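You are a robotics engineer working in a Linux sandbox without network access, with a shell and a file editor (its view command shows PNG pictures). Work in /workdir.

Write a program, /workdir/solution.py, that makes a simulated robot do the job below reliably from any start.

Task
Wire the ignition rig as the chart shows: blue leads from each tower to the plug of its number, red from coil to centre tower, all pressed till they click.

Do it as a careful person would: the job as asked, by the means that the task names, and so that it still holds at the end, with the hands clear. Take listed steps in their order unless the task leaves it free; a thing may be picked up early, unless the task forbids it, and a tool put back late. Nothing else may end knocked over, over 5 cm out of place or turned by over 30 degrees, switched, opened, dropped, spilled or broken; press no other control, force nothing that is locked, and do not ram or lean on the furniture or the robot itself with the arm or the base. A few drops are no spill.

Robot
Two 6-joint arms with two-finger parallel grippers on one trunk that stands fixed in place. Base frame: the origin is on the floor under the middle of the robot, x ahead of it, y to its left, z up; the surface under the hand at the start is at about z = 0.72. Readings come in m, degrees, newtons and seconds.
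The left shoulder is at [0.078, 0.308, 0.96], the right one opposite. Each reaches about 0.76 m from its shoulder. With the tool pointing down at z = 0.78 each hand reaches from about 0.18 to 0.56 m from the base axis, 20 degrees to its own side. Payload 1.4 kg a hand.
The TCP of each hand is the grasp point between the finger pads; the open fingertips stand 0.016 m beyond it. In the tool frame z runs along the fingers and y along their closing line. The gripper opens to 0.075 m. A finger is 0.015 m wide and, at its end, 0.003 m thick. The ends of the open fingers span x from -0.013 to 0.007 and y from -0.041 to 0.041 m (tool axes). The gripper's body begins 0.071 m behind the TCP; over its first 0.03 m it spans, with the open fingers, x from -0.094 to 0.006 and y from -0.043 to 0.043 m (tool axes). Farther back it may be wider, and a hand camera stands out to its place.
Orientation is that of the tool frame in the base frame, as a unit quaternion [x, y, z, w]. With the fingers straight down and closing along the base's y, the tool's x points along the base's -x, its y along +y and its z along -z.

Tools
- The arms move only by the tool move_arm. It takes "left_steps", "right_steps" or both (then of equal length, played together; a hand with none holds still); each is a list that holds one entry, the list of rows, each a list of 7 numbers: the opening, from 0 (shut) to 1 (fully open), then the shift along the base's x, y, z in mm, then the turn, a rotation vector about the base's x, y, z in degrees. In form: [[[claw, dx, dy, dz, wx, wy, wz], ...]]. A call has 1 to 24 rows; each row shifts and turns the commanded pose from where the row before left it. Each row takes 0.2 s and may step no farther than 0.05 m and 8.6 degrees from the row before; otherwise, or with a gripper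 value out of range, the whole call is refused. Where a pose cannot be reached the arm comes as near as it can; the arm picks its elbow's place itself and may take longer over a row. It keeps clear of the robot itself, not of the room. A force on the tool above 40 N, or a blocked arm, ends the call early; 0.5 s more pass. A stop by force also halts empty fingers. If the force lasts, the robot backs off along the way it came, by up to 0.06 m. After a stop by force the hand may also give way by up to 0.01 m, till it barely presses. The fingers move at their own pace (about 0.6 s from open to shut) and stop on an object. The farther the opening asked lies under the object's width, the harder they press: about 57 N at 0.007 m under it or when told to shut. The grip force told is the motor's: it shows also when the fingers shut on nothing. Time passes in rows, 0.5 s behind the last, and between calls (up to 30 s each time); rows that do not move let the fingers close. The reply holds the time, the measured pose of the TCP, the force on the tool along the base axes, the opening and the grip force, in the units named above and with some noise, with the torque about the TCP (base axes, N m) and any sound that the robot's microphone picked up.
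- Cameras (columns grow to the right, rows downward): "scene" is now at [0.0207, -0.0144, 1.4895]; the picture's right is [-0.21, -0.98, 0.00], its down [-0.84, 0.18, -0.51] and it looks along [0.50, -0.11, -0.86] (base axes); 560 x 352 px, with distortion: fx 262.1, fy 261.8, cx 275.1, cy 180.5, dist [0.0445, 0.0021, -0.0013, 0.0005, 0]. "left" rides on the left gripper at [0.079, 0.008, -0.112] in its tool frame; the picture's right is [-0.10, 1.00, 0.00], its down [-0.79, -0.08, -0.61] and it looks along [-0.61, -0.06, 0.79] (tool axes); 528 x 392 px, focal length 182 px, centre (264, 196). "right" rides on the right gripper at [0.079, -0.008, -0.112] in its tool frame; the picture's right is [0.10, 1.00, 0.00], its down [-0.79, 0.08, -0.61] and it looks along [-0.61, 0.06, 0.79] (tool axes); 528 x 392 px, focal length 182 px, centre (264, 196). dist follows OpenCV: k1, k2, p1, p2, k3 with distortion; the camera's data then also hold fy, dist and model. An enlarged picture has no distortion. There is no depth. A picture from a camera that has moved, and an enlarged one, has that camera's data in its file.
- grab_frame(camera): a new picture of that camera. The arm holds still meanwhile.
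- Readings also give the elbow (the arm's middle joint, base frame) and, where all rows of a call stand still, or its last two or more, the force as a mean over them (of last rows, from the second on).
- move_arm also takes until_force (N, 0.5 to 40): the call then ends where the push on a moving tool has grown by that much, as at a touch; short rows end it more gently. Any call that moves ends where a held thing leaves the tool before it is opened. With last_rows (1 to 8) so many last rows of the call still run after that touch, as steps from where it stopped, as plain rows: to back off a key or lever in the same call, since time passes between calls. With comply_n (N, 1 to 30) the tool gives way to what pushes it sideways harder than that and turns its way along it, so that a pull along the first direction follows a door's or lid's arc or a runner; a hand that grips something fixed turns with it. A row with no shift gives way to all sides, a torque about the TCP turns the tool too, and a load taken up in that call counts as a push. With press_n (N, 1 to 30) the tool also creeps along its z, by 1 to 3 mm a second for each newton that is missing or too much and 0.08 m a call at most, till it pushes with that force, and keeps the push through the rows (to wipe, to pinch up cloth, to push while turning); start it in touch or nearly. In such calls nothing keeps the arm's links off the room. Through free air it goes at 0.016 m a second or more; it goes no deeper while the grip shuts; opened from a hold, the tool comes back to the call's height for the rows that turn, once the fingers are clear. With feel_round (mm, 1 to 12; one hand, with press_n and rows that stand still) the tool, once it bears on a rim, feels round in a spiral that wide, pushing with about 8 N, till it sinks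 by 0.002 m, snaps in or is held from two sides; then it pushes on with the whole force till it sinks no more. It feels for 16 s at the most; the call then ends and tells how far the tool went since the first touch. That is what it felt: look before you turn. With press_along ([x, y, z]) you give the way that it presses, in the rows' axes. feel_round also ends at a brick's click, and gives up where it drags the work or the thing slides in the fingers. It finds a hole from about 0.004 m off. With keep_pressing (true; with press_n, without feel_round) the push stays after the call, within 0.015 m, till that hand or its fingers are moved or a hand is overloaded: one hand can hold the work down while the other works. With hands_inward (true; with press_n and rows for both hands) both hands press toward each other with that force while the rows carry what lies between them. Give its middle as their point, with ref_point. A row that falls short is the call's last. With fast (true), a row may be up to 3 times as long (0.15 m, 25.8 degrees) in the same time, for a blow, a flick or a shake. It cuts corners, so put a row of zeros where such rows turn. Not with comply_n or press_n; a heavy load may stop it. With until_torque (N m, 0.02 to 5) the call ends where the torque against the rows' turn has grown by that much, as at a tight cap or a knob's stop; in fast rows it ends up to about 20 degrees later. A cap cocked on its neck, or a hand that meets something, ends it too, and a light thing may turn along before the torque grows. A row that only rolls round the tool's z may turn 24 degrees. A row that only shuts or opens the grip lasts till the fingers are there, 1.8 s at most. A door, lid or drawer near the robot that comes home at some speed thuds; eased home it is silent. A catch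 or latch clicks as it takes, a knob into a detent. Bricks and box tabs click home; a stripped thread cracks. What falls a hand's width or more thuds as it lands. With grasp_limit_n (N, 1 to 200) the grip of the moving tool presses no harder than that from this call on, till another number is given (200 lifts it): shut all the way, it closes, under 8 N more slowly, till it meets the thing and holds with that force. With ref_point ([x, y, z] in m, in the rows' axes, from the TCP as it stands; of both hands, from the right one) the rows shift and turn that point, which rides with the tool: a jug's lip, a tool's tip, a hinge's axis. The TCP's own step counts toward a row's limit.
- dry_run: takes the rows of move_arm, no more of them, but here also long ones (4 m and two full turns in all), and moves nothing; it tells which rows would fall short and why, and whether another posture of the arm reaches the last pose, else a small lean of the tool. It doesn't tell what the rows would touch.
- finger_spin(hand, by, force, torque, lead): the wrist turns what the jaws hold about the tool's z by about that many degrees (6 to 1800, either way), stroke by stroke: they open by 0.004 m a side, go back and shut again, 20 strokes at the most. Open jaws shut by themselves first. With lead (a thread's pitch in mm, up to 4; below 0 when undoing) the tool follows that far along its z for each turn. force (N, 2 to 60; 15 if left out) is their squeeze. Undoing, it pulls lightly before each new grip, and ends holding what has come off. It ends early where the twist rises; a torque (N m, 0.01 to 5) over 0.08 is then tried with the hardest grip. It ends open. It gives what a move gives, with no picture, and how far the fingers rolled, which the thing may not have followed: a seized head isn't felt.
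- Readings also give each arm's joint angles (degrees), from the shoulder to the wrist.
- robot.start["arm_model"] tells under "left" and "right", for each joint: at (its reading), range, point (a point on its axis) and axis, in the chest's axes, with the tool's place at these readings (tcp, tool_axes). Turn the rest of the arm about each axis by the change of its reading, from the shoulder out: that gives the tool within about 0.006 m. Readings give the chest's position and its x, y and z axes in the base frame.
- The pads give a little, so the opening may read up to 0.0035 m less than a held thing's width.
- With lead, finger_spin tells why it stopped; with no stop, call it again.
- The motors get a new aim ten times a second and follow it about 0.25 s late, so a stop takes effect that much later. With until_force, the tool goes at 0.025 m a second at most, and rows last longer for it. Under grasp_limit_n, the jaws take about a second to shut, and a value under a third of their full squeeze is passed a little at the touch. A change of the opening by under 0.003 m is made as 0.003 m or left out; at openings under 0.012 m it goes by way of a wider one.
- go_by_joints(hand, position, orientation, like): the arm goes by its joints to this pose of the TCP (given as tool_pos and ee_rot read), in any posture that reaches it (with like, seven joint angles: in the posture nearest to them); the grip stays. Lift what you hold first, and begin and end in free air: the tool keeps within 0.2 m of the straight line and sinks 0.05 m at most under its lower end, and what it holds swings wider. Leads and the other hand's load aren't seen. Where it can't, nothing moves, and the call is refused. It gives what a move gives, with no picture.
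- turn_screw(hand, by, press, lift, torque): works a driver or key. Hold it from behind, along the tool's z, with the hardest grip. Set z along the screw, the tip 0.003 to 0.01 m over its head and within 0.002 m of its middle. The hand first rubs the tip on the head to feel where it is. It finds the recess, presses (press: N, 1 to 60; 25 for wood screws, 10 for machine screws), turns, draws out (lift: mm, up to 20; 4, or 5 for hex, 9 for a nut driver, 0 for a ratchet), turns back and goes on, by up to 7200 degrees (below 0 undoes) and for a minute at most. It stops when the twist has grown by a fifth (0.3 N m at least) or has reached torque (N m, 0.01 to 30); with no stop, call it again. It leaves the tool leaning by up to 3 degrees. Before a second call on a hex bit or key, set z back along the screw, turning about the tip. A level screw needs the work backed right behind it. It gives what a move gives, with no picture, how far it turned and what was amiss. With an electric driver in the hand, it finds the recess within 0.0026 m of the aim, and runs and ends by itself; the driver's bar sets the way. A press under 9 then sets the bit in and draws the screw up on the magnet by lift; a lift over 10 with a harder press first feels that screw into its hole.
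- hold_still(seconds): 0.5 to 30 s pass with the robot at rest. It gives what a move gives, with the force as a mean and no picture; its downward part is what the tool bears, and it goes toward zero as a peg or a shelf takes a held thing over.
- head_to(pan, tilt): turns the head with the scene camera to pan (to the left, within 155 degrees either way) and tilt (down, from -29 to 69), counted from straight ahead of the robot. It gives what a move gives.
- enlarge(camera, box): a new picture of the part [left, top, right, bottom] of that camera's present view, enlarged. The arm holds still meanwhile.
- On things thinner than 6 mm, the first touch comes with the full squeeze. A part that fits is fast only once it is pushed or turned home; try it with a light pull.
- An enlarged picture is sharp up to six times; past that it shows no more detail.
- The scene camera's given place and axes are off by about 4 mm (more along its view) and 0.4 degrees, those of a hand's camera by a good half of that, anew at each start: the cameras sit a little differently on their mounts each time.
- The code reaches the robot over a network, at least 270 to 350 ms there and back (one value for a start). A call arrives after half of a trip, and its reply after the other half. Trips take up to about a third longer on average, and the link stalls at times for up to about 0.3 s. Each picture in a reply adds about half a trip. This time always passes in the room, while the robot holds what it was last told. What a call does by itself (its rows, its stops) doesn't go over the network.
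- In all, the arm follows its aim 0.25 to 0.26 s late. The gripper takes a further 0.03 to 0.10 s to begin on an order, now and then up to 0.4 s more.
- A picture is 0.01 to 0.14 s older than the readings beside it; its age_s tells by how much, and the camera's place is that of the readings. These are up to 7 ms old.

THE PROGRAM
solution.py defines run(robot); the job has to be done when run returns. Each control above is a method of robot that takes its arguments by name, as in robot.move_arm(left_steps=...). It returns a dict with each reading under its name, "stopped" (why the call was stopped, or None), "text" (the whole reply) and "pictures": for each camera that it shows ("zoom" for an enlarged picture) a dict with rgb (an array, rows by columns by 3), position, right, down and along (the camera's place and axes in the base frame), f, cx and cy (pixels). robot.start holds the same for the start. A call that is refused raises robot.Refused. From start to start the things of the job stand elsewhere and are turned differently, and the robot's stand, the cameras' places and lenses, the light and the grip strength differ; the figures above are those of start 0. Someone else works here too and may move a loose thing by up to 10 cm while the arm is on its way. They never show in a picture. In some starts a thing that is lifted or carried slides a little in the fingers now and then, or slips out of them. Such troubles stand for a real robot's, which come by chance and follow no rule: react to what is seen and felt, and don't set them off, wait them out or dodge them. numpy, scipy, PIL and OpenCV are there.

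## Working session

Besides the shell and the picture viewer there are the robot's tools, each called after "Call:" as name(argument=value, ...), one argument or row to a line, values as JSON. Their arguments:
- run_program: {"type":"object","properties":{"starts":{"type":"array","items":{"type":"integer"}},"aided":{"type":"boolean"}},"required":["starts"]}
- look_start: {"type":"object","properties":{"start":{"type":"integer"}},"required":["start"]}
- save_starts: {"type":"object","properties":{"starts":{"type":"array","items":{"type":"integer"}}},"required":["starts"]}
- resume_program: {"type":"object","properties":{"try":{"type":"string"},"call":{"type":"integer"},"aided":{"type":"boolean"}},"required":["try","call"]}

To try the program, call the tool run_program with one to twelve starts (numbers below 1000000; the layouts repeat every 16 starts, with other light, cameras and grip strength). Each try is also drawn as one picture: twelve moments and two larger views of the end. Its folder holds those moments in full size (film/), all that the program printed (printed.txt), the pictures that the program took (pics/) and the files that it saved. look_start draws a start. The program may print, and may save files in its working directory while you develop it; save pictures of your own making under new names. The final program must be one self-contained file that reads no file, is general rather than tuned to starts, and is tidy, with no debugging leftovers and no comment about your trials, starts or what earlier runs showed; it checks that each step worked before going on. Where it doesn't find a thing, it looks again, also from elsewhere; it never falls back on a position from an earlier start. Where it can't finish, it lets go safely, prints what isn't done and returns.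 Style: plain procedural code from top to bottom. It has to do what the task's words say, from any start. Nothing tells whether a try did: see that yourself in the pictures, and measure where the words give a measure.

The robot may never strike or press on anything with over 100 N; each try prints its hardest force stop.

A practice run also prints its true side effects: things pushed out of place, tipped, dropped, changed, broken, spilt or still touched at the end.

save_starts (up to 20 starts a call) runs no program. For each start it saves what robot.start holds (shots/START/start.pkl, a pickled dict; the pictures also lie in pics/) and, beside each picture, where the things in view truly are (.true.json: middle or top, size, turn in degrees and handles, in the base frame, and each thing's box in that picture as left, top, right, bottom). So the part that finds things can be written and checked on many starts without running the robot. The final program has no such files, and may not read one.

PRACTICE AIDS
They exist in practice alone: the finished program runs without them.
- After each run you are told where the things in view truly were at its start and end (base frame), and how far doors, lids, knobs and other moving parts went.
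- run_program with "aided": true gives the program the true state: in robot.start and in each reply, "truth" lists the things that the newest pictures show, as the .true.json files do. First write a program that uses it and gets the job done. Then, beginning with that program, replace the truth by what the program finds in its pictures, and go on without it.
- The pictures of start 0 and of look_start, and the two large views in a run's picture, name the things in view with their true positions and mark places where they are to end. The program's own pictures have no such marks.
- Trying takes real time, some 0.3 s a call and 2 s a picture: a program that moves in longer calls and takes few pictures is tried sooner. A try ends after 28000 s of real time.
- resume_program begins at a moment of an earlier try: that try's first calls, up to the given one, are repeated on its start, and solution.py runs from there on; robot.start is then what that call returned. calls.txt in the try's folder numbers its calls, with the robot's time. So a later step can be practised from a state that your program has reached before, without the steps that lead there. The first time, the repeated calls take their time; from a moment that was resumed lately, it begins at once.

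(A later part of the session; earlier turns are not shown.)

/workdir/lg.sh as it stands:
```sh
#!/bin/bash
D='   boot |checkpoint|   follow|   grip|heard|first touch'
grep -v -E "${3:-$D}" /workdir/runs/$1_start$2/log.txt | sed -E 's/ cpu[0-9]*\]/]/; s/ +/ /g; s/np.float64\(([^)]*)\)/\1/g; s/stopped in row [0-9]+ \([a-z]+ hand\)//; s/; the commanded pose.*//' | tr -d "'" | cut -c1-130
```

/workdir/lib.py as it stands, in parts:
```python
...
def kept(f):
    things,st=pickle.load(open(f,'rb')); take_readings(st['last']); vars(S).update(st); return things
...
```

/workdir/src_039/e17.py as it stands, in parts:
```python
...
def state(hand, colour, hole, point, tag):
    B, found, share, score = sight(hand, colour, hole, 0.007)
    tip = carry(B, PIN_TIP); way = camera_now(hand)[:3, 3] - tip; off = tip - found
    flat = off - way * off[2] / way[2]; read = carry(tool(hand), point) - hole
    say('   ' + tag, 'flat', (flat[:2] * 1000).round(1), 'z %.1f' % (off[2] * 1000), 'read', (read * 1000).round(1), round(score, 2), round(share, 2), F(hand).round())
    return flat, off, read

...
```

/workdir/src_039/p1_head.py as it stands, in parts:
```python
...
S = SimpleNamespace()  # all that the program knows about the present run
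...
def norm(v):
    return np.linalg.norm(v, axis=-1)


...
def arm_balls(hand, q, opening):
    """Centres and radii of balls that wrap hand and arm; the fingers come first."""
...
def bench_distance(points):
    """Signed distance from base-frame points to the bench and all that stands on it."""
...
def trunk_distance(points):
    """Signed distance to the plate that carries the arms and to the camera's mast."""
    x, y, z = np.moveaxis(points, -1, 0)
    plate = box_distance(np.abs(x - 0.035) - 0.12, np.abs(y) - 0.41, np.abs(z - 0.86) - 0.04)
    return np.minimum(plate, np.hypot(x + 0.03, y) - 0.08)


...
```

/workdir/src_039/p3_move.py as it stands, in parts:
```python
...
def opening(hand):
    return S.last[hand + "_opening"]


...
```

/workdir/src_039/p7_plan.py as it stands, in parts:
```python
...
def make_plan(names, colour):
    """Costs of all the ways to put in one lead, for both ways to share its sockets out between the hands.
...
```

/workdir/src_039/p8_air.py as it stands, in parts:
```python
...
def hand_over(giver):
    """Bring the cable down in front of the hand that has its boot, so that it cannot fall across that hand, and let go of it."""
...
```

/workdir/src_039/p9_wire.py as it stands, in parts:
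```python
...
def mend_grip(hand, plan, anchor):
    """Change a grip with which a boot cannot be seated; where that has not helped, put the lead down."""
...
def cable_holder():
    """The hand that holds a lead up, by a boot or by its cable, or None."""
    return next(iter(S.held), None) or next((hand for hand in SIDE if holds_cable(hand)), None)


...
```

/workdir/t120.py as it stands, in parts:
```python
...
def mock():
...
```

```bash
cd /workdir; cat > t132.py <<'E'
from t120 import *
names=['f']*26+['b']*9+['m']*3+['cam','st','st','motor','wrist','fa75','fa50','fa25','elbow','ua70','ua40']
def closest(ql,qr):
    a,ra=arm_balls('left',ql,opening('left')); b,rb=arm_balls('right',qr,opening('right'))
    d=norm(a[:,None]-b)-ra[:,None]-rb; i,j=np.unravel_index(d.argmin(),d.shape)
    dl=d[-7:-2].min(); dr=d[:,-7:-2].min()
    out='arms %.3f L-%s R-%s (Lfore %.3f Rfore %.3f)'%(d.min(),names[i],names[j],dl,dr)
    for h,q in (('left',ql),('right',qr)):
        c,r=arm_balls(h,q,opening(h)); own=(norm(c[:41,None]-c[None,-6:-2])-r[:41,None]-r[-6:-2])
        out+=' | %s fore-bench %.3f trunk %.3f own %.3f %s q%s'%(h[0],(bench_distance(c)-r)[-7:-2].min(),(trunk_distance(c)-r)[-7:-2].min(),own.min(),names[own.min(1).argmin()],np.degrees(q).round().astype(int))
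    return out
ra=lib.run_along
def spy(q,hands,speed,**o):
    print('run',hands,len(q))
    for k in np.linspace(0,len(q)-1,7).astype(int): print('  ',closest(*q[k]))
    return ra(q,hands,speed,**o)
lib.run_along=spy
class Done(Exception): pass
def stop(*a,**k): raise Done()
lib.look=stop
for what in sys.argv[1:]:
  try:
    if what=='77':
        m=state('039_start77/ck_2109'); mock(); plan=make_plan(m['names'],'red'); mend_grip(cable_holder(),plan,None)
    if what=='74':
        kept('runs/039_start74/keep_0847_hand.pkl'); mock(); print(list(S.held)); hand_over('left')
    if what=='80':
        kept('runs/039_start80/keep_0109_hand.pkl'); mock(); print(list(S.held)); hand_over('left')
  except Done: pass
E
python3 t132.py 77 74 80 2>&1 | cut -c1-250 | head -90
```

```text
run ['left'] 374
   arms 0.058 L-f R-fa75 (Lfore 0.126 Rfore 0.058) | l fore-bench 0.366 trunk 0.121 own 0.049 m q[ 55  10  85  11 136 107] | r fore-bench 0.247 trunk 0.157 own 0.012 cam q[ 42  58  54  20 167 -88]
   arms 0.062 L-f R-wrist (Lfore 0.172 Rfore 0.062) | l fore-bench 0.364 trunk 0.159 own 0.046 m q[ 39   4  87  19 128  89] | r fore-bench 0.247 trunk 0.157 own 0.012 cam q[ 42  58  54  20 167 -88]
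   arms 0.061 L-cam R-wrist (Lfore 0.219 Rfore 0.061) | l fore-bench 0.369 trunk 0.172 own 0.042 m q[ 24  -1  89  27 120  71] | r fore-bench 0.247 trunk 0.157 own 0.012 cam q[ 42  58  54  20 167 -88]
   arms 0.115 L-cam R-wrist (Lfore 0.274 Rfore 0.115) | l fore-bench 0.378 trunk 0.172 own 0.038 m q[  9  -7  92  36 113  53] | r fore-bench 0.247 trunk 0.157 own 0.012 cam q[ 42  58  54  20 167 -88]
   arms 0.210 L-cam R-wrist (Lfore 0.330 Rfore 0.210) | l fore-bench 0.389 trunk 0.160 own 0.034 m q[ -7 -12  94  44 105  36] | r fore-bench 0.247 trunk 0.157 own 0.012 cam q[ 42  58  54  20 167 -88]
   arms 0.301 L-cam R-wrist (Lfore 0.371 Rfore 0.301) | l fore-bench 0.399 trunk 0.138 own 0.029 m q[-22 -18  96  52  97  18] | r fore-bench 0.247 trunk 0.157 own 0.012 cam q[ 42  58  54  20 167 -88]
   arms 0.349 L-elbow R-elbow (Lfore 0.349 Rfore 0.349) | l fore-bench 0.405 trunk 0.107 own 0.023 m q[-38 -24  99  61  89   0] | r fore-bench 0.247 trunk 0.157 own 0.012 cam q[ 42  58  54  20 167 -88]
run ['right'] 68
   arms 0.349 L-elbow R-elbow (Lfore 0.349 Rfore 0.349) | l fore-bench 0.405 trunk 0.107 own 0.023 m q[-38 -24  99  61  89   0] | r fore-bench 0.247 trunk 0.157 own 0.012 cam q[ 42  58  54  20 167 -88]
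   arms 0.346 L-elbow R-elbow (Lfore 0.346 Rfore 0.346) | l fore-bench 0.405 trunk 0.107 own 0.023 m q[-38 -24  99  61  89   0] | r fore-bench 0.257 trunk 0.160 own 0.012 cam q[ 42  55  58  18 167 -90]
   arms 0.344 L-elbow R-elbow (Lfore 0.344 Rfore 0.344) | l fore-bench 0.405 trunk 0.107 own 0.023 m q[-38 -24  99  61  89   0] | r fore-bench 0.267 trunk 0.156 own 0.013 cam q[ 43  52  62  16 168 -92]
   arms 0.343 L-elbow R-elbow (Lfore 0.343 Rfore 0.343) | l fore-bench 0.405 trunk 0.107 own 0.023 m q[-38 -24  99  61  89   0] | r fore-bench 0.277 trunk 0.151 own 0.014 cam q[ 43  49  65  13 168 -94]
   arms 0.341 L-f R-motor (Lfore 0.342 Rfore 0.342) | l fore-bench 0.405 trunk 0.107 own 0.023 m q[-38 -24  99  61  89   0] | r fore-bench 0.287 trunk 0.147 own 0.015 cam q[ 44  46  68  11 168 -96]
   arms 0.337 L-f R-motor (Lfore 0.339 Rfore 0.339) | l fore-bench 0.405 trunk 0.107 own 0.023 m q[-38 -24  99  61  89   0] | r fore-bench 0.296 trunk 0.144 own 0.016 cam q[ 44  43  71   9 168 -98]
   arms 0.333 L-f R-motor (Lfore 0.337 Rfore 0.337) | l fore-bench 0.405 trunk 0.107 own 0.023 m q[-38 -24  99  61  89   0] | r fore-bench 0.306 trunk 0.140 own 0.017 cam q[  45   40   73    7  168 -100]
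run ['right'] 245
   arms 0.333 L-f R-motor (Lfore 0.337 Rfore 0.337) | l fore-bench 0.405 trunk 0.107 own 0.023 m q[-38 -24  99  61  89   0] | r fore-bench 0.306 trunk 0.140 own 0.017 cam q[  45   40   73    7  168 -100]
   arms 0.322 L-elbow R-wrist (Lfore 0.322 Rfore 0.322) | l fore-bench 0.405 trunk 0.107 own 0.023 m q[-38 -24  99  61  89   0] | r fore-bench 0.353 trunk 0.132 own 0.042 cam q[  46   28   82   11  157 -101]
   arms 0.311 L-elbow R-wrist (Lfore 0.311 Rfore 0.311) | l fore-bench 0.405 trunk 0.107 own 0.023 m q[-38 -24  99  61  89   0] | r fore-bench 0.397 trunk 0.135 own 0.049 m q[  48   18   86   16  145 -102]
   arms 0.313 L-elbow R-wrist (Lfore 0.313 Rfore 0.313) | l fore-bench 0.405 trunk 0.107 own 0.023 m q[-38 -24  99  61  89   0] | r fore-bench 0.438 trunk 0.140 own 0.046 m q[  48    9   88   21  133 -103]
   arms 0.323 L-elbow R-m (Lfore 0.323 Rfore 0.325) | l fore-bench 0.405 trunk 0.107 own 0.023 m q[-38 -24  99  61  89   0] | r fore-bench 0.453 trunk 0.144 own 0.043 m q[  48    3   88   25  122 -104]
   arms 0.338 L-elbow R-m (Lfore 0.338 Rfore 0.343) | l fore-bench 0.405 trunk 0.107 own 0.023 m q[-38 -24  99  61  89   0] | r fore-bench 0.460 trunk 0.148 own 0.041 m q[  47   -2   85   30  110 -105]
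   arms 0.337 L-fa25 R-b (Lfore 0.337 Rfore 0.362) | l fore-bench 0.405 trunk 0.107 own 0.023 m q[-38 -24  99  61  89   0] | r fore-bench 0.464 trunk 0.151 own 0.038 m q[  45   -5   81   34   99 -106]
regrip right False cost 1.2 [ 18. -30.  -4.] [-10.  20.] [-0.1  0.5 -0.9]
run ['right'] 708
   arms 0.337 L-fa25 R-b (Lfore 0.337 Rfore 0.362) | l fore-bench 0.405 trunk 0.107 own 0.023 m q[-38 -24  99  61  89   0] | r fore-bench 0.464 trunk 0.151 own 0.038 m q[  45   -5   81   34   99 -106]
   arms 0.349 L-fa25 R-b (Lfore 0.349 Rfore 0.388) | l fore-bench 0.405 trunk 0.107 own 0.023 m q[-38 -24  99  61  89   0] | r fore-bench 0.458 trunk 0.162 own 0.035 m q[ 40  -1  71  41  85 -72]
   arms 0.382 L-fa50 R-b (Lfore 0.382 Rfore 0.410) | l fore-bench 0.405 trunk 0.107 own 0.023 m q[-38 -24  99  61  89   0] | r fore-bench 0.447 trunk 0.164 own 0.032 m q[ 33   5  59  47  72 -38]
   arms 0.411 L-elbow R-elbow (Lfore 0.411 Rfore 0.411) | l fore-bench 0.405 trunk 0.107 own 0.023 m q[-38 -24  99  61  89   0] | r fore-bench 0.429 trunk 0.170 own 0.029 m q[26 12 47 54 59 -5]
   arms 0.414 L-elbow R-cam (Lfore 0.414 Rfore 0.418) | l fore-bench 0.405 trunk 0.107 own 0.023 m q[-38 -24  99  61  89   0] | r fore-bench 0.406 trunk 0.188 own 0.026 m q[19 21 38 60 46 29]
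   arms 0.425 L-elbow R-cam (Lfore 0.425 Rfore 0.429) | l fore-bench 0.405 trunk 0.107 own 0.023 m q[-38 -24  99  61  89   0] | r fore-bench 0.386 trunk 0.206 own 0.022 m q[15 27 35 67 32 63]
   arms 0.426 L-fa75 R-f (Lfore 0.426 Rfore 0.433) | l fore-bench 0.405 trunk 0.107 own 0.023 m q[-38 -24  99  61  89   0] | r fore-bench 0.381 trunk 0.212 own 0.019 m q[14 29 41 74 19 97]
run ['left'] 212
   arms 0.426 L-fa75 R-f (Lfore 0.426 Rfore 0.433) | l fore-bench 0.405 trunk 0.107 own 0.023 m q[-38 -24  99  61  89   0] | r fore-bench 0.381 trunk 0.212 own 0.019 m q[14 29 41 74 19 97]
   arms 0.396 L-b R-f (Lfore 0.414 Rfore 0.442) | l fore-bench 0.419 trunk 0.098 own 0.026 m q[-30 -34 103  57  83  10] | r fore-bench 0.381 trunk 0.212 own 0.019 m q[14 29 41 74 19 97]
   arms 0.341 L-f R-f (Lfore 0.410 Rfore 0.465) | l fore-bench 0.424 trunk 0.116 own 0.029 m q[-20 -38 103  53  76  20] | r fore-bench 0.381 trunk 0.212 own 0.019 m q[14 29 41 74 19 97]
   arms 0.273 L-f R-f (Lfore 0.398 Rfore 0.424) | l fore-bench 0.421 trunk 0.142 own 0.032 m q[ -9 -36 100  48  70  30] | r fore-bench 0.381 trunk 0.212 own 0.019 m q[14 29 41 74 19 97]
   arms 0.201 L-f R-f (Lfore 0.371 Rfore 0.349) | l fore-bench 0.411 trunk 0.163 own 0.034 m q[  1 -29  95  44  63  40] | r fore-bench 0.381 trunk 0.212 own 0.019 m q[14 29 41 74 19 97]
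   arms 0.137 L-f R-f (Lfore 0.329 Rfore 0.276) | l fore-bench 0.395 trunk 0.172 own 0.037 m q[ 10 -18  86  40  57  50] | r fore-bench 0.381 trunk 0.212 own 0.019 m q[14 29 41 74 19 97]
   arms 0.079 L-f R-f (Lfore 0.273 Rfore 0.204) | l fore-bench 0.375 trunk 0.173 own 0.040 m q[18 -5 74 35 50 60] | r fore-bench 0.381 trunk 0.212 own 0.019 m q[14 29 41 74 19 97]
['right']
run ['left'] 77
   arms 0.038 L-st R-f (Lfore 0.102 Rfore 0.161) | l fore-bench 0.355 trunk 0.139 own 0.055 m q[ 49  10  73   6 168  83] | r fore-bench 0.321 trunk 0.165 own 0.038 m q[ 36   2 123 -64  77 -47]
   arms 0.038 L-st R-f (Lfore 0.103 Rfore 0.160) | l fore-bench 0.354 trunk 0.139 own 0.054 m q[ 48  10  72   9 167  85] | r fore-bench 0.321 trunk 0.165 own 0.038 m q[ 36   2 123 -64  77 -47]
   arms 0.038 L-st R-f (Lfore 0.104 Rfore 0.159) | l fore-bench 0.354 trunk 0.140 own 0.053 m q[ 48  11  70  13 165  89] | r fore-bench 0.321 trunk 0.165 own 0.038 m q[ 36   2 123 -64  77 -47]
   arms 0.038 L-st R-f (Lfore 0.105 Rfore 0.159) | l fore-bench 0.353 trunk 0.140 own 0.051 m q[ 48  11  68  17 164  92] | r fore-bench 0.321 trunk 0.165 own 0.038 m q[ 36   2 123 -64  77 -47]
   arms 0.039 L-st R-f (Lfore 0.106 Rfore 0.159) | l fore-bench 0.352 trunk 0.140 own 0.050 m q[ 48  12  67  20 163  95] | r fore-bench 0.321 trunk 0.165 own 0.038 m q[ 36   2 123 -64  77 -47]
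   arms 0.040 L-st R-f (Lfore 0.107 Rfore 0.159) | l fore-bench 0.351 trunk 0.140 own 0.049 m q[ 48  13  65  24 162  98] | r fore-bench 0.321 trunk 0.165 own 0.038 m q[ 36   2 123 -64  77 -47]
   arms 0.041 L-st R-f (Lfore 0.107 Rfore 0.160) | l fore-bench 0.350 trunk 0.140 own 0.047 m q[ 48  14  63  27 161 101] | r fore-bench 0.321 trunk 0.165 own 0.038 m q[ 36   2 123 -64  77 -47]
hand over True cost 2.6 [-0.05 -0.02  0.1 ] [-0.03 -0.02  0.09] 0.08
   way 599 0.031
   way 300 0.005
run ['right'] 809
   arms 0.024 L-f R-f (Lfore 0.137 Rfore 0.126) | l fore-bench 0.356 trunk 0.111 own 0.037 m q[ 58  15  55  49 171 116] | r fore-bench 0.322 trunk 0.165 own 0.038 m q[ 36   2 123 -64  77 -47]
   arms 0.082 L-cam R-motor (Lfore 0.227 Rfore 0.148) | l fore-bench 0.356 trunk 0.111 own 0.037 m q[ 58  15  55  49 171 116] | r fore-bench 0.351 trunk 0.177 own 0.049 m q[ 18 -13 130 -30 110 -54]
   arms 0.163 L-cam R-motor (Lfore 0.293 Rfore 0.179) | l fore-bench 0.356 trunk 0.111 own 0.037 m q[ 58  15  55  49 171 116] | r fore-bench 0.425 trunk 0.152 own 0.047 m q[ -6 -21 119   8  79 -76]
   arms 0.251 L-cam R-fa75 (Lfore 0.296 Rfore 0.251) | l fore-bench 0.356 trunk 0.111 own 0.037 m q[ 58  15  55  49 171 116] | r fore-bench 0.447 trunk 0.169 own 0.034 m q[-33  -6  91  47  47 -97]
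   arms 0.232 L-cam R-b (Lfore 0.296 Rfore 0.243) | l fore-bench 0.356 trunk 0.111 own 0.037 m q[ 58  15  55  49 171 116] | r fore-bench 0.446 trunk 0.174 own 0.022 m q[ -31   -4   80   66   44 -107]
   arms 0.036 L-cam R-b (Lfore 0.192 Rfore 0.142) | l fore-bench 0.356 trunk 0.111 own 0.037 m q[ 58  15  55  49 171 116] | r fore-bench 0.457 trunk 0.172 own 0.022 m q[  12  -13   78   63   72 -102]
   arms -0.040 L-motor R-motor (Lfore 0.024 Rfore 0.027) | l fore-bench 0.356 trunk 0.111 own 0.037 m q[ 58  15  55  49 171 116] | r fore-bench 0.435 trunk 0.139 own 0.024 m q[ 49   5  57  60 101 -98]
run ['left'] 406
   arms -0.040 L-motor R-motor (Lfore 0.024 Rfore 0.027) | l fore-bench 0.356 trunk 0.111 own 0.037 m q[ 58  15  55  49 171 116] | r fore-bench 0.435 trunk 0.139 own 0.024 m q[ 49   5  57  60 101 -98]
   arms -0.017 L-cam R-f (Lfore 0.099 Rfore 0.103) | l fore-bench 0.363 trunk 0.131 own 0.034 m q[ 52  -3  73  51 157  97] | r fore-bench 0.435 trunk 0.139 own 0.024 m q[ 49   5  57  60 101 -98]
   arms 0.062 L-cam R-f (Lfore 0.168 Rfore 0.182) | l fore-bench 0.371 trunk 0.157 own 0.031 m q[ 42 -17  85  53 143  77] | r fore-bench 0.435 trunk 0.139 own 0.024 m q[ 49   5  57  60 101 -98]
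   arms 0.157 L-cam R-f (Lfore 0.222 Rfore 0.253) | l fore-bench 0.383 trunk 0.183 own 0.029 m q[ 27 -27  93  55 130  58] | r fore-bench 0.435 trunk 0.139 own 0.024 m q[ 49   5  57  60 101 -98]
   arms 0.224 L-motor R-b (Lfore 0.259 Rfore 0.319) | l fore-bench 0.396 trunk 0.176 own 0.027 m q[  7 -32  98  57 116  39] | r fore-bench 0.435 trunk 0.139 own 0.024 m q[ 49   5  57  60 101 -98]
   arms 0.287 L-wrist R-b (Lfore 0.287 Rfore 0.363) | l fore-bench 0.401 trunk 0.130 own 0.025 m q[-16 -31 100  59 103  19] | r fore-bench 0.435 trunk 0.139 own 0.024 m q[ 49   5  57  60 101 -98]
   arms 0.319 L-fa50 R-b (Lfore 0.319 Rfore 0.364) | l fore-bench 0.391 trunk 0.107 own 0.023 m q[-38 -24  99  61  89   0] | r fore-bench 0.435 trunk 0.139 own 0.024 m q[ 49   5  57  60 101 -98]
run ['right'] 48
   arms 0.319 L-fa50 R-b (Lfore 0.319 Rfore 0.364) | l fore-bench 0.391 trunk 0.107 own 0.023 m q[-38 -24  99  61  89   0] | r fore-bench 0.435 trunk 0.139 own 0.024 m q[ 49   5  57  60 101 -98]
   arms 0.330 L-fa50 R-b (Lfore 0.330 Rfore 0.372) | l fore-bench 0.391 trunk 0.107 own 0.023 m q[-38 -24  99  61  89   0] | r fore-bench 0.435 trunk 0.144 own 0.022 m q[ 48   4  57  62 100 -99]
   arms 0.342 L-fa25 R-b (Lfore 0.342 Rfore 0.381) | l fore-bench 0.391 trunk 0.107 own 0.023 m q[-38 -24  99  61  89   0] | r fore-bench 0.436 trunk 0.150 own 0.021 m q[  46    4   57   64  100 -100]
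   arms 0.354 L-fa25 R-b (Lfore 0.354 Rfore 0.389) | l fore-bench 0.391 trunk 0.107 own 0.023 m q[-38 -24  99  61  89   0] | r fore-bench 0.436 trunk 0.155 own 0.019 m q[  43    3   57   66   99 -102]
   arms 0.366 L-fa25 R-b (Lfore 0.366 Rfore 0.396) | l fore-bench 0.391 trunk 0.107 own 0.023 m q[-38 -24  99  61  89   0] | r fore-bench 0.436 trunk 0.160 own 0.018 m q[  41    3   56   69   98 -103]
   arms 0.378 L-fa25 R-b (Lfore 0.378 Rfore 0.404) | l fore-bench 0.391 trunk 0.107 own 0.023 m q[-38 -24  99  61  89   0] | r fore-bench 0.435 trunk 0.162 own 0.016 m q[  39    3   56   71   97 -104]
   arms 0.391 L-fa25 R-b (Lfore 0.391 Rfore 0.409) | l fore-bench 0.391 trunk 0.107 own 0.023 m q[-38 -24  99  61  89   0] | r fore-bench 0.435 trunk 0.163 own 0.015 m q[  36    3   55   73   96 -105]
['right']
run ['left'] 22
   arms 0.090 L-f R-f (Lfore 0.263 Rfore 0.165) | l fore-bench 0.355 trunk 0.156 own 0.031 m q[ 36  13  62  49 103  93] | r fore-bench 0.380 trunk 0.198 own 0.044 m q[  6  14  97  34  19 112]
   arms 0.084 L-f R-f (Lfore 0.259 Rfore 0.162) | l fore-bench 0.354 trunk 0.156 own 0.030 m q[ 36  14  63  50 103  93] | r fore-bench 0.380 trunk 0.198 own 0.044 m q[  6  14  97  34  19 112]
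   arms 0.078 L-f R-f (Lfore 0.251 Rfore 0.157) | l fore-bench 0.353 trunk 0.156 own 0.030 m q[ 36  14  65  51 103  94] | r fore-bench 0.380 trunk 0.198 own 0.044 m q[  6  14  97  34  19 112]
   arms 0.075 L-f R-f (Lfore 0.244 Rfore 0.154) | l fore-bench 0.353 trunk 0.156 own 0.029 m q[ 36  15  66  51 103  94] | r fore-bench 0.380 trunk 0.198 own 0.044 m q[  6  14  97  34  19 112]
   arms 0.073 L-f R-f (Lfore 0.234 Rfore 0.151) | l fore-bench 0.352 trunk 0.156 own 0.029 m q[ 36  15  67  52 104  95] | r fore-bench 0.380 trunk 0.198 own 0.044 m q[  6  14  97  34  19 112]
   arms 0.073 L-f R-f (Lfore 0.227 Rfore 0.148) | l fore-bench 0.350 trunk 0.156 own 0.028 m q[ 36  16  67  53 104  95] | r fore-bench 0.380 trunk 0.198 own 0.044 m q[  6  14  97  34  19 112]
   arms 0.074 L-f R-f (Lfore 0.216 Rfore 0.146) | l fore-bench 0.349 trunk 0.156 own 0.028 m q[ 36  17  68  54 104  95] | r fore-bench 0.380 trunk 0.198 own 0.044 m q[  6  14  97  34  19 112]
hand over True cost 0.1 [0.08 0.04 0.06] [0.01 0.02 0.1 ] -0.01
   way 599 0.05
run ['right'] 773
   arms 0.086 L-f R-f (Lfore 0.268 Rfore 0.170) | l fore-bench 0.358 trunk 0.154 own 0.020 m q[ 38  12  62  66 106  98] | r fore-bench 0.380 trunk 0.197 own 0.044 m q[  6  13  97  34  19 113]
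```

```bash
cd /workdir; ./lg.sh 039 77 '   boot |checkpoint|   follow|   grip|first touch|   way|waits|   pin|   top' | awk -F'[][ ]' '$2>=2200 && $2<=2520' | grep -v -E "push (6|11|15|19|22|25|28) |pull (0|4|8|12) " | cut -c1-120 | head -120
```

```text
[2204 3964s] land u -4.5 v 0.2 z -5.7 0.36 brass 1.0 [ 1.2 1.3 -6.5] rim cover 0
[2214 3976s] land u -22.6 v 3.4 z -15.7 0.3 brass 0.0 [ 4.2 -1. -15.7] cover 1
[2214 3976s] ENTER True
[2216 3981s] {heard: snap}
[2217 3983s] eased True [ 3.2 -3.3 -19.2] [ 8. -5. 4.]
[2221 3996s] seat right coil {left: -40.0, right: -30.0} cost 6.8 [-13. -23. 5.]
[2225 4000s] hover [ 0.4 -1.3 -0.6] [11. 4. 1.] q3 59
[2233 4009s] land u -6.3 v -4.0 z -3.8 0.18 brass 1.0 [-4.2 -2.4 -3.8] cover 15
[2234 4010s] COVERED
[2234 4010s] ENTER False
[2242 4019s] seat failed True False [array([-12., -4., -3.])]
[2243 4023s] seat right coil {left: -40.0, right: 30.0} cost 8.6 [ -2. -21. 5.]
[2246 4026s] hover [-0.3 0.5 -0.3] [12. 4. 2.] q3 54
[2254 4034s] land u -5.9 v 0.4 z -9.6 0.45 brass 0.0 [ 1.4 0.5 -9.5] cover 0
[2254 4034s] ENTER True
[2259 4046s] eased False [ 2.1 0.9 -16. ] [-9. -2. 12.]
[2261 4050s] press coil 0.5
[2281 4079s] STOP : the force on the tool passed its limit at 40 N (the readings are fro
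[2281 4079s] push 31 [-1.5 -0.9 -3.3] [-0. -0. 15.]
[2283 4082s] press coil 0.5
[2303 4112s] press coil 0.5
[2322 4139s] STOP : the force on the tool passed its limit at 42 N (the readings are fro
[2322 4139s] push 31 [-1.5 1.2 -2.7] [-0. 0. 15.]
[2327 4144s] swung 160
[2329 4147s] swung 0
[2330 4147s] seated [0.39]
[2332 4149s] seated [0.35]
[2335 4152s] seated [0.37]
[2341 4159s] closed 0.0106
[2346 4166s] pull 16 22.5 [ 5. 4. -2.] 0.0106
[2349 4169s] seat failed True False [array([-12., -7., -2.])]
[2349 4169s] regrip right True cost 0.8 [ 32. -20. -3.] [-20. 20.] [-0.5 -0.6 -0.6]
[2365 4194s] closed 0.006
[2367 4201s] turned None 0.006 [2. 0. 4.]
[2375 4202s] tail True [ 2.7 -3.1 1.3]
[2379 4211s] closed 0.011
[2383 4219s] regripped [-22. -31. 4.] 0.0108
[2384 4223s] seat right coil {left: -40.0, right: -30.0} cost 9.7 [-22. -31. 4.]
[2386 4225s] hover [0.1 0.3 0.2] [-1. 0. 2.] q3 93
[2392 4232s] land u -5.7 v 0.1 z -5.0 0.48 brass 0.0 [-0. -2. -5.8] cover 3
[2392 4232s] ENTER True
[2397 4246s] eased False [ 2.1 -2.4 -14.2] [-11. -4. 12.]
[2399 4249s] press coil 0.9
[2414 4276s] STOP : the force on the tool passed its limit at 42 N (the readings are fro
[2414 4276s] push 31 [-0.2 1.6 -4.5] [-2. -1. 15.]
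[2416 4279s] press coil 0.6
[2433 4307s] press coil 0.5
[2452 4335s] STOP : the force on the tool passed its limit at 43 N (the readings are fro
[2452 4335s] push 31 [-1.4 -0. -2. ] [-1. 0. 14.]
[2457 4340s] swung 0
[2459 4340s] seated [0.47 0.41]
[2463 4346s] seated [0.48]
[2467 4349s] seated [0.48]
[2469 4352s] closed 0.0112
[2474 4359s] pull 16 22.6 [ 3. -1. -3.] 0.0112
[2477 4362s] seat failed True False [array([-11., -3., -3.])]
[2478 4366s] seat right coil {left: -40.0, right: -90.0} cost 11.5 [-21. -12. 4.]
[2480 4366s] regrip right True cost 0.5 [-20. -13. 5.] [-20. 20.] [-0.5 -0.2 -0.9]
[2497 4391s] closed 0.006
[2499 4397s] turned None 0.006 [-5. 6. -4.]
[2504 4398s] tail True [ 3.7 -4.5 -0.3]
[2510 4407s] closed 0.0106
[2515 4415s] regripped [-19. -21. 6.] 0.0106
[2516 4420s] seat right coil {left: -40.0, right: -60.0} cost 8.3 [-19. -21. 6.]
[2519 4423s] hover [-0.2 -0.4 0.1] [-6. -2. 1.] q3 76
```

```bash
cd /workdir; cat t125.py; ./lg.sh 039 77 'xxx' | awk -F'[][ ]' '($2>=2254 && $2<=2303) || $2>2519' | grep -E "push|eased|snap|top|ENTER|JOB|seat " | cut -c1-100 | head -70; python3 t125.py 039:77:2250:2330
```

```text
# hand keeps in a call range with the fitted boot: run:start:from:to[:step]
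from lib import *
ims=[];lab=[]
for a in sys.argv[1:]:
    r,s,lo,hi,*st=a.split(':')
    fs=[f for f in sorted(glob.glob(f'runs/{r}_start{s}/keep_*_hand.pkl')+glob.glob(f'runs/{r}_start{s}/keep_*_pin.pkl')) if int(lo)<=int(f.split('keep_')[1][:4])<=int(hi)][::int(st[0]) if st else 1]
    for f in fs:
        th=kept(f); views=th[0] if isinstance(th[0],list) else [th[0]]
        for v in views[:int(os.environ.get('N',2))]:
            ims.append(draw_boot(v,th[1],half=float(os.environ.get('H',0.04)),size=260)); lab.append(s+':'+f.split('keep_')[1][:4]+v.camera[0])
sheet(ims,6,labels=lab)
[2254 4034s] ENTER True
[2255 4036s] push 11 [ 0.1 -0.1 -4.7] [-8. -2. 10.]
[2256 4039s] push 15 [-0.5 -0.4 -7.3] [ 2. 2. 22.]
[2257 4042s] push 19 [-2.2 -1.1 -9.8] [-3. -1. 24.]
[2258 4045s] push 22 [ -3. -1.7 -13.6] [-2. 0. 26.]
[2259 4046s] eased False [ 2.1 0.9 -16. ] [-9. -2. 12.]
[2266 4054s] top [0.34 0.45] [-8.2 -4.1 14. ]
[2269 4056s] top [0.42 0.47] [3.7 1.4 9.4]
[2272 4058s] top [0.34 0.42] [-0.6 -0.2 4.8]
[2274 4062s] push 6 [ 0.1 0.2 -0.2] [-1. -1. 8.]
[2275 4064s] push 11 [-1.8 -0.4 -1.8] [ 2. 1. 14.]
[2276 4067s] push 15 [-2.3 -1.4 -3.2] [ 1. 0. 20.]
[2277 4069s] push 19 [-4.2 -3.4 -6. ] [ 1. 1. 23.]
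[2278 4072s] push 22 [-5.4 -4.1 -8.7] [ 2. 2. 27.]
[2279 4075s] push 25 [ -6.9 -3.8 -12.7] [ 2. 1. 30.]
[2280 4078s] push 28 [ -7.7 -3.7 -14.4] [ 4. 3. 36.]
[2281 4079s] push 31 [-1.5 -0.9 -3.3] [-0. -0. 15.]
[2287 4085s] top [0.32 0.4 ] [-3.6 -0.6 16.1]
[2290 4087s] top [0.34 0.44] [ 1.8 2. 11.3]
[2293 4089s] top [0.22 0.4 ] [ 1.2 -0. 5.2]
[2295 4093s] push 6 [-0.2 -0.2 -0.6] [-2. 1. 10.]
[2296 4094s] push 11 [-0.8 -0.7 -1.7] [ 1. 1. 16.]
[2297 4097s] push 15 [-1.5 -0.3 -3.1] [-4. -1. 20.]
[2298 4100s] push 19 [-3.7 -1.1 -5.7] [ 2. 0. 24.]
[2299 4103s] push 22 [ -6. -1.4 -10.2] [-3. -1. 25.]
[2300 4105s] push 25 [ -6.5 -2.7 -12.3] [ 3. 2. 33.]
[2301 4108s] push 28 [ -7.4 -2.5 -13.6] [ 4. 2. 40.]
[2530 4435s] ENTER False
[2537 4442s] seat failed True False [array([-4., -1., 0.])]
[2538 4447s] seat right coil {left: -40.0, right: 0.0} cost 10.4 [-16. -19. 5.]
[2548 4457s] ENTER True
[2549 4459s] push 11 [ 0.4 -0.5 -4.3] [-3. 0. 10.]
[2550 4462s] push 15 [ 0.2 -0.7 -7.2] [ 3. 1. 19.]
[2551 4465s] push 19 [ -1.6 -1.7 -10.2] [-0. 1. 23.]
[2552 4468s] push 22 [ -2.4 -2.3 -13.8] [-2. -1. 26.]
[2553 4470s] eased False [ 1.4 1.1 -13.3] [ 3. -0. 13.]
[2560 4478s] top [0.39 0.38] [-9.3 -3.1 14.7]
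[2563 4480s] top [0.46 0.31] [1.2 0.4 5.1]
[2565 4484s] push 6 [-0.6 0.4 -0.5] [-2. -1. 7.]
[2566 4486s] push 11 [-1.9 -0.8 -2.1] [-4. -1. 11.]
[2567 4488s] push 15 [-2.6 -0.9 -5.8] [-2. -0. 13.]
[2568 4491s] {heard: snap}
[2568 4491s] push 19 [-3.5 -1.6 -9.7] [-4. 0. 19.]
[2601 4554s] JOB ((tower 3, plug 3), blue)
[2682 4753s] seat left tower 3 {left: 10.0, right: 0.0} cost 0.9 [ 38. -10. -5.]
[2692 4763s] ENTER True
[2693 4765s] push 11 [-0.1 2.4 -4.7] [-1. -0. 9.]
[2694 4768s] push 15 [-1.5 3.4 -7.7] [-1. 0. 16.]
[2695 4771s] push 19 [ -3. 5.1 -11.2] [ 0. 0. 19.]
[2696 4774s] push 22 [ -3.1 6.2 -14.7] [ 3. -3. 24.]
[2697 4777s] eased False [ -3.2 1.1 -10.6] [-3. 3. 6.]
[2705 4786s] top [0.29 0.31 0.49] [-2.1 1.4 15.5]
[2709 4789s] top [0.2 0.24 0.52] [-1.4 1.1 5.9]
[2711 4794s] push 6 [-1.1 0.1 -0.7] [-2. 3. 8.]
[2712 4795s] push 11 [-3.4 1.7 -3. ] [-1. 1. 14.]
[2713 4798s] push 15 [-4.2 2.9 -5.6] [-2. 2. 17.]
[2714 4801s] {heard: snap}
[2714 4801s] push 19 [ -6.5 5.2 -10.6] [ 0. -0. 20.]
```

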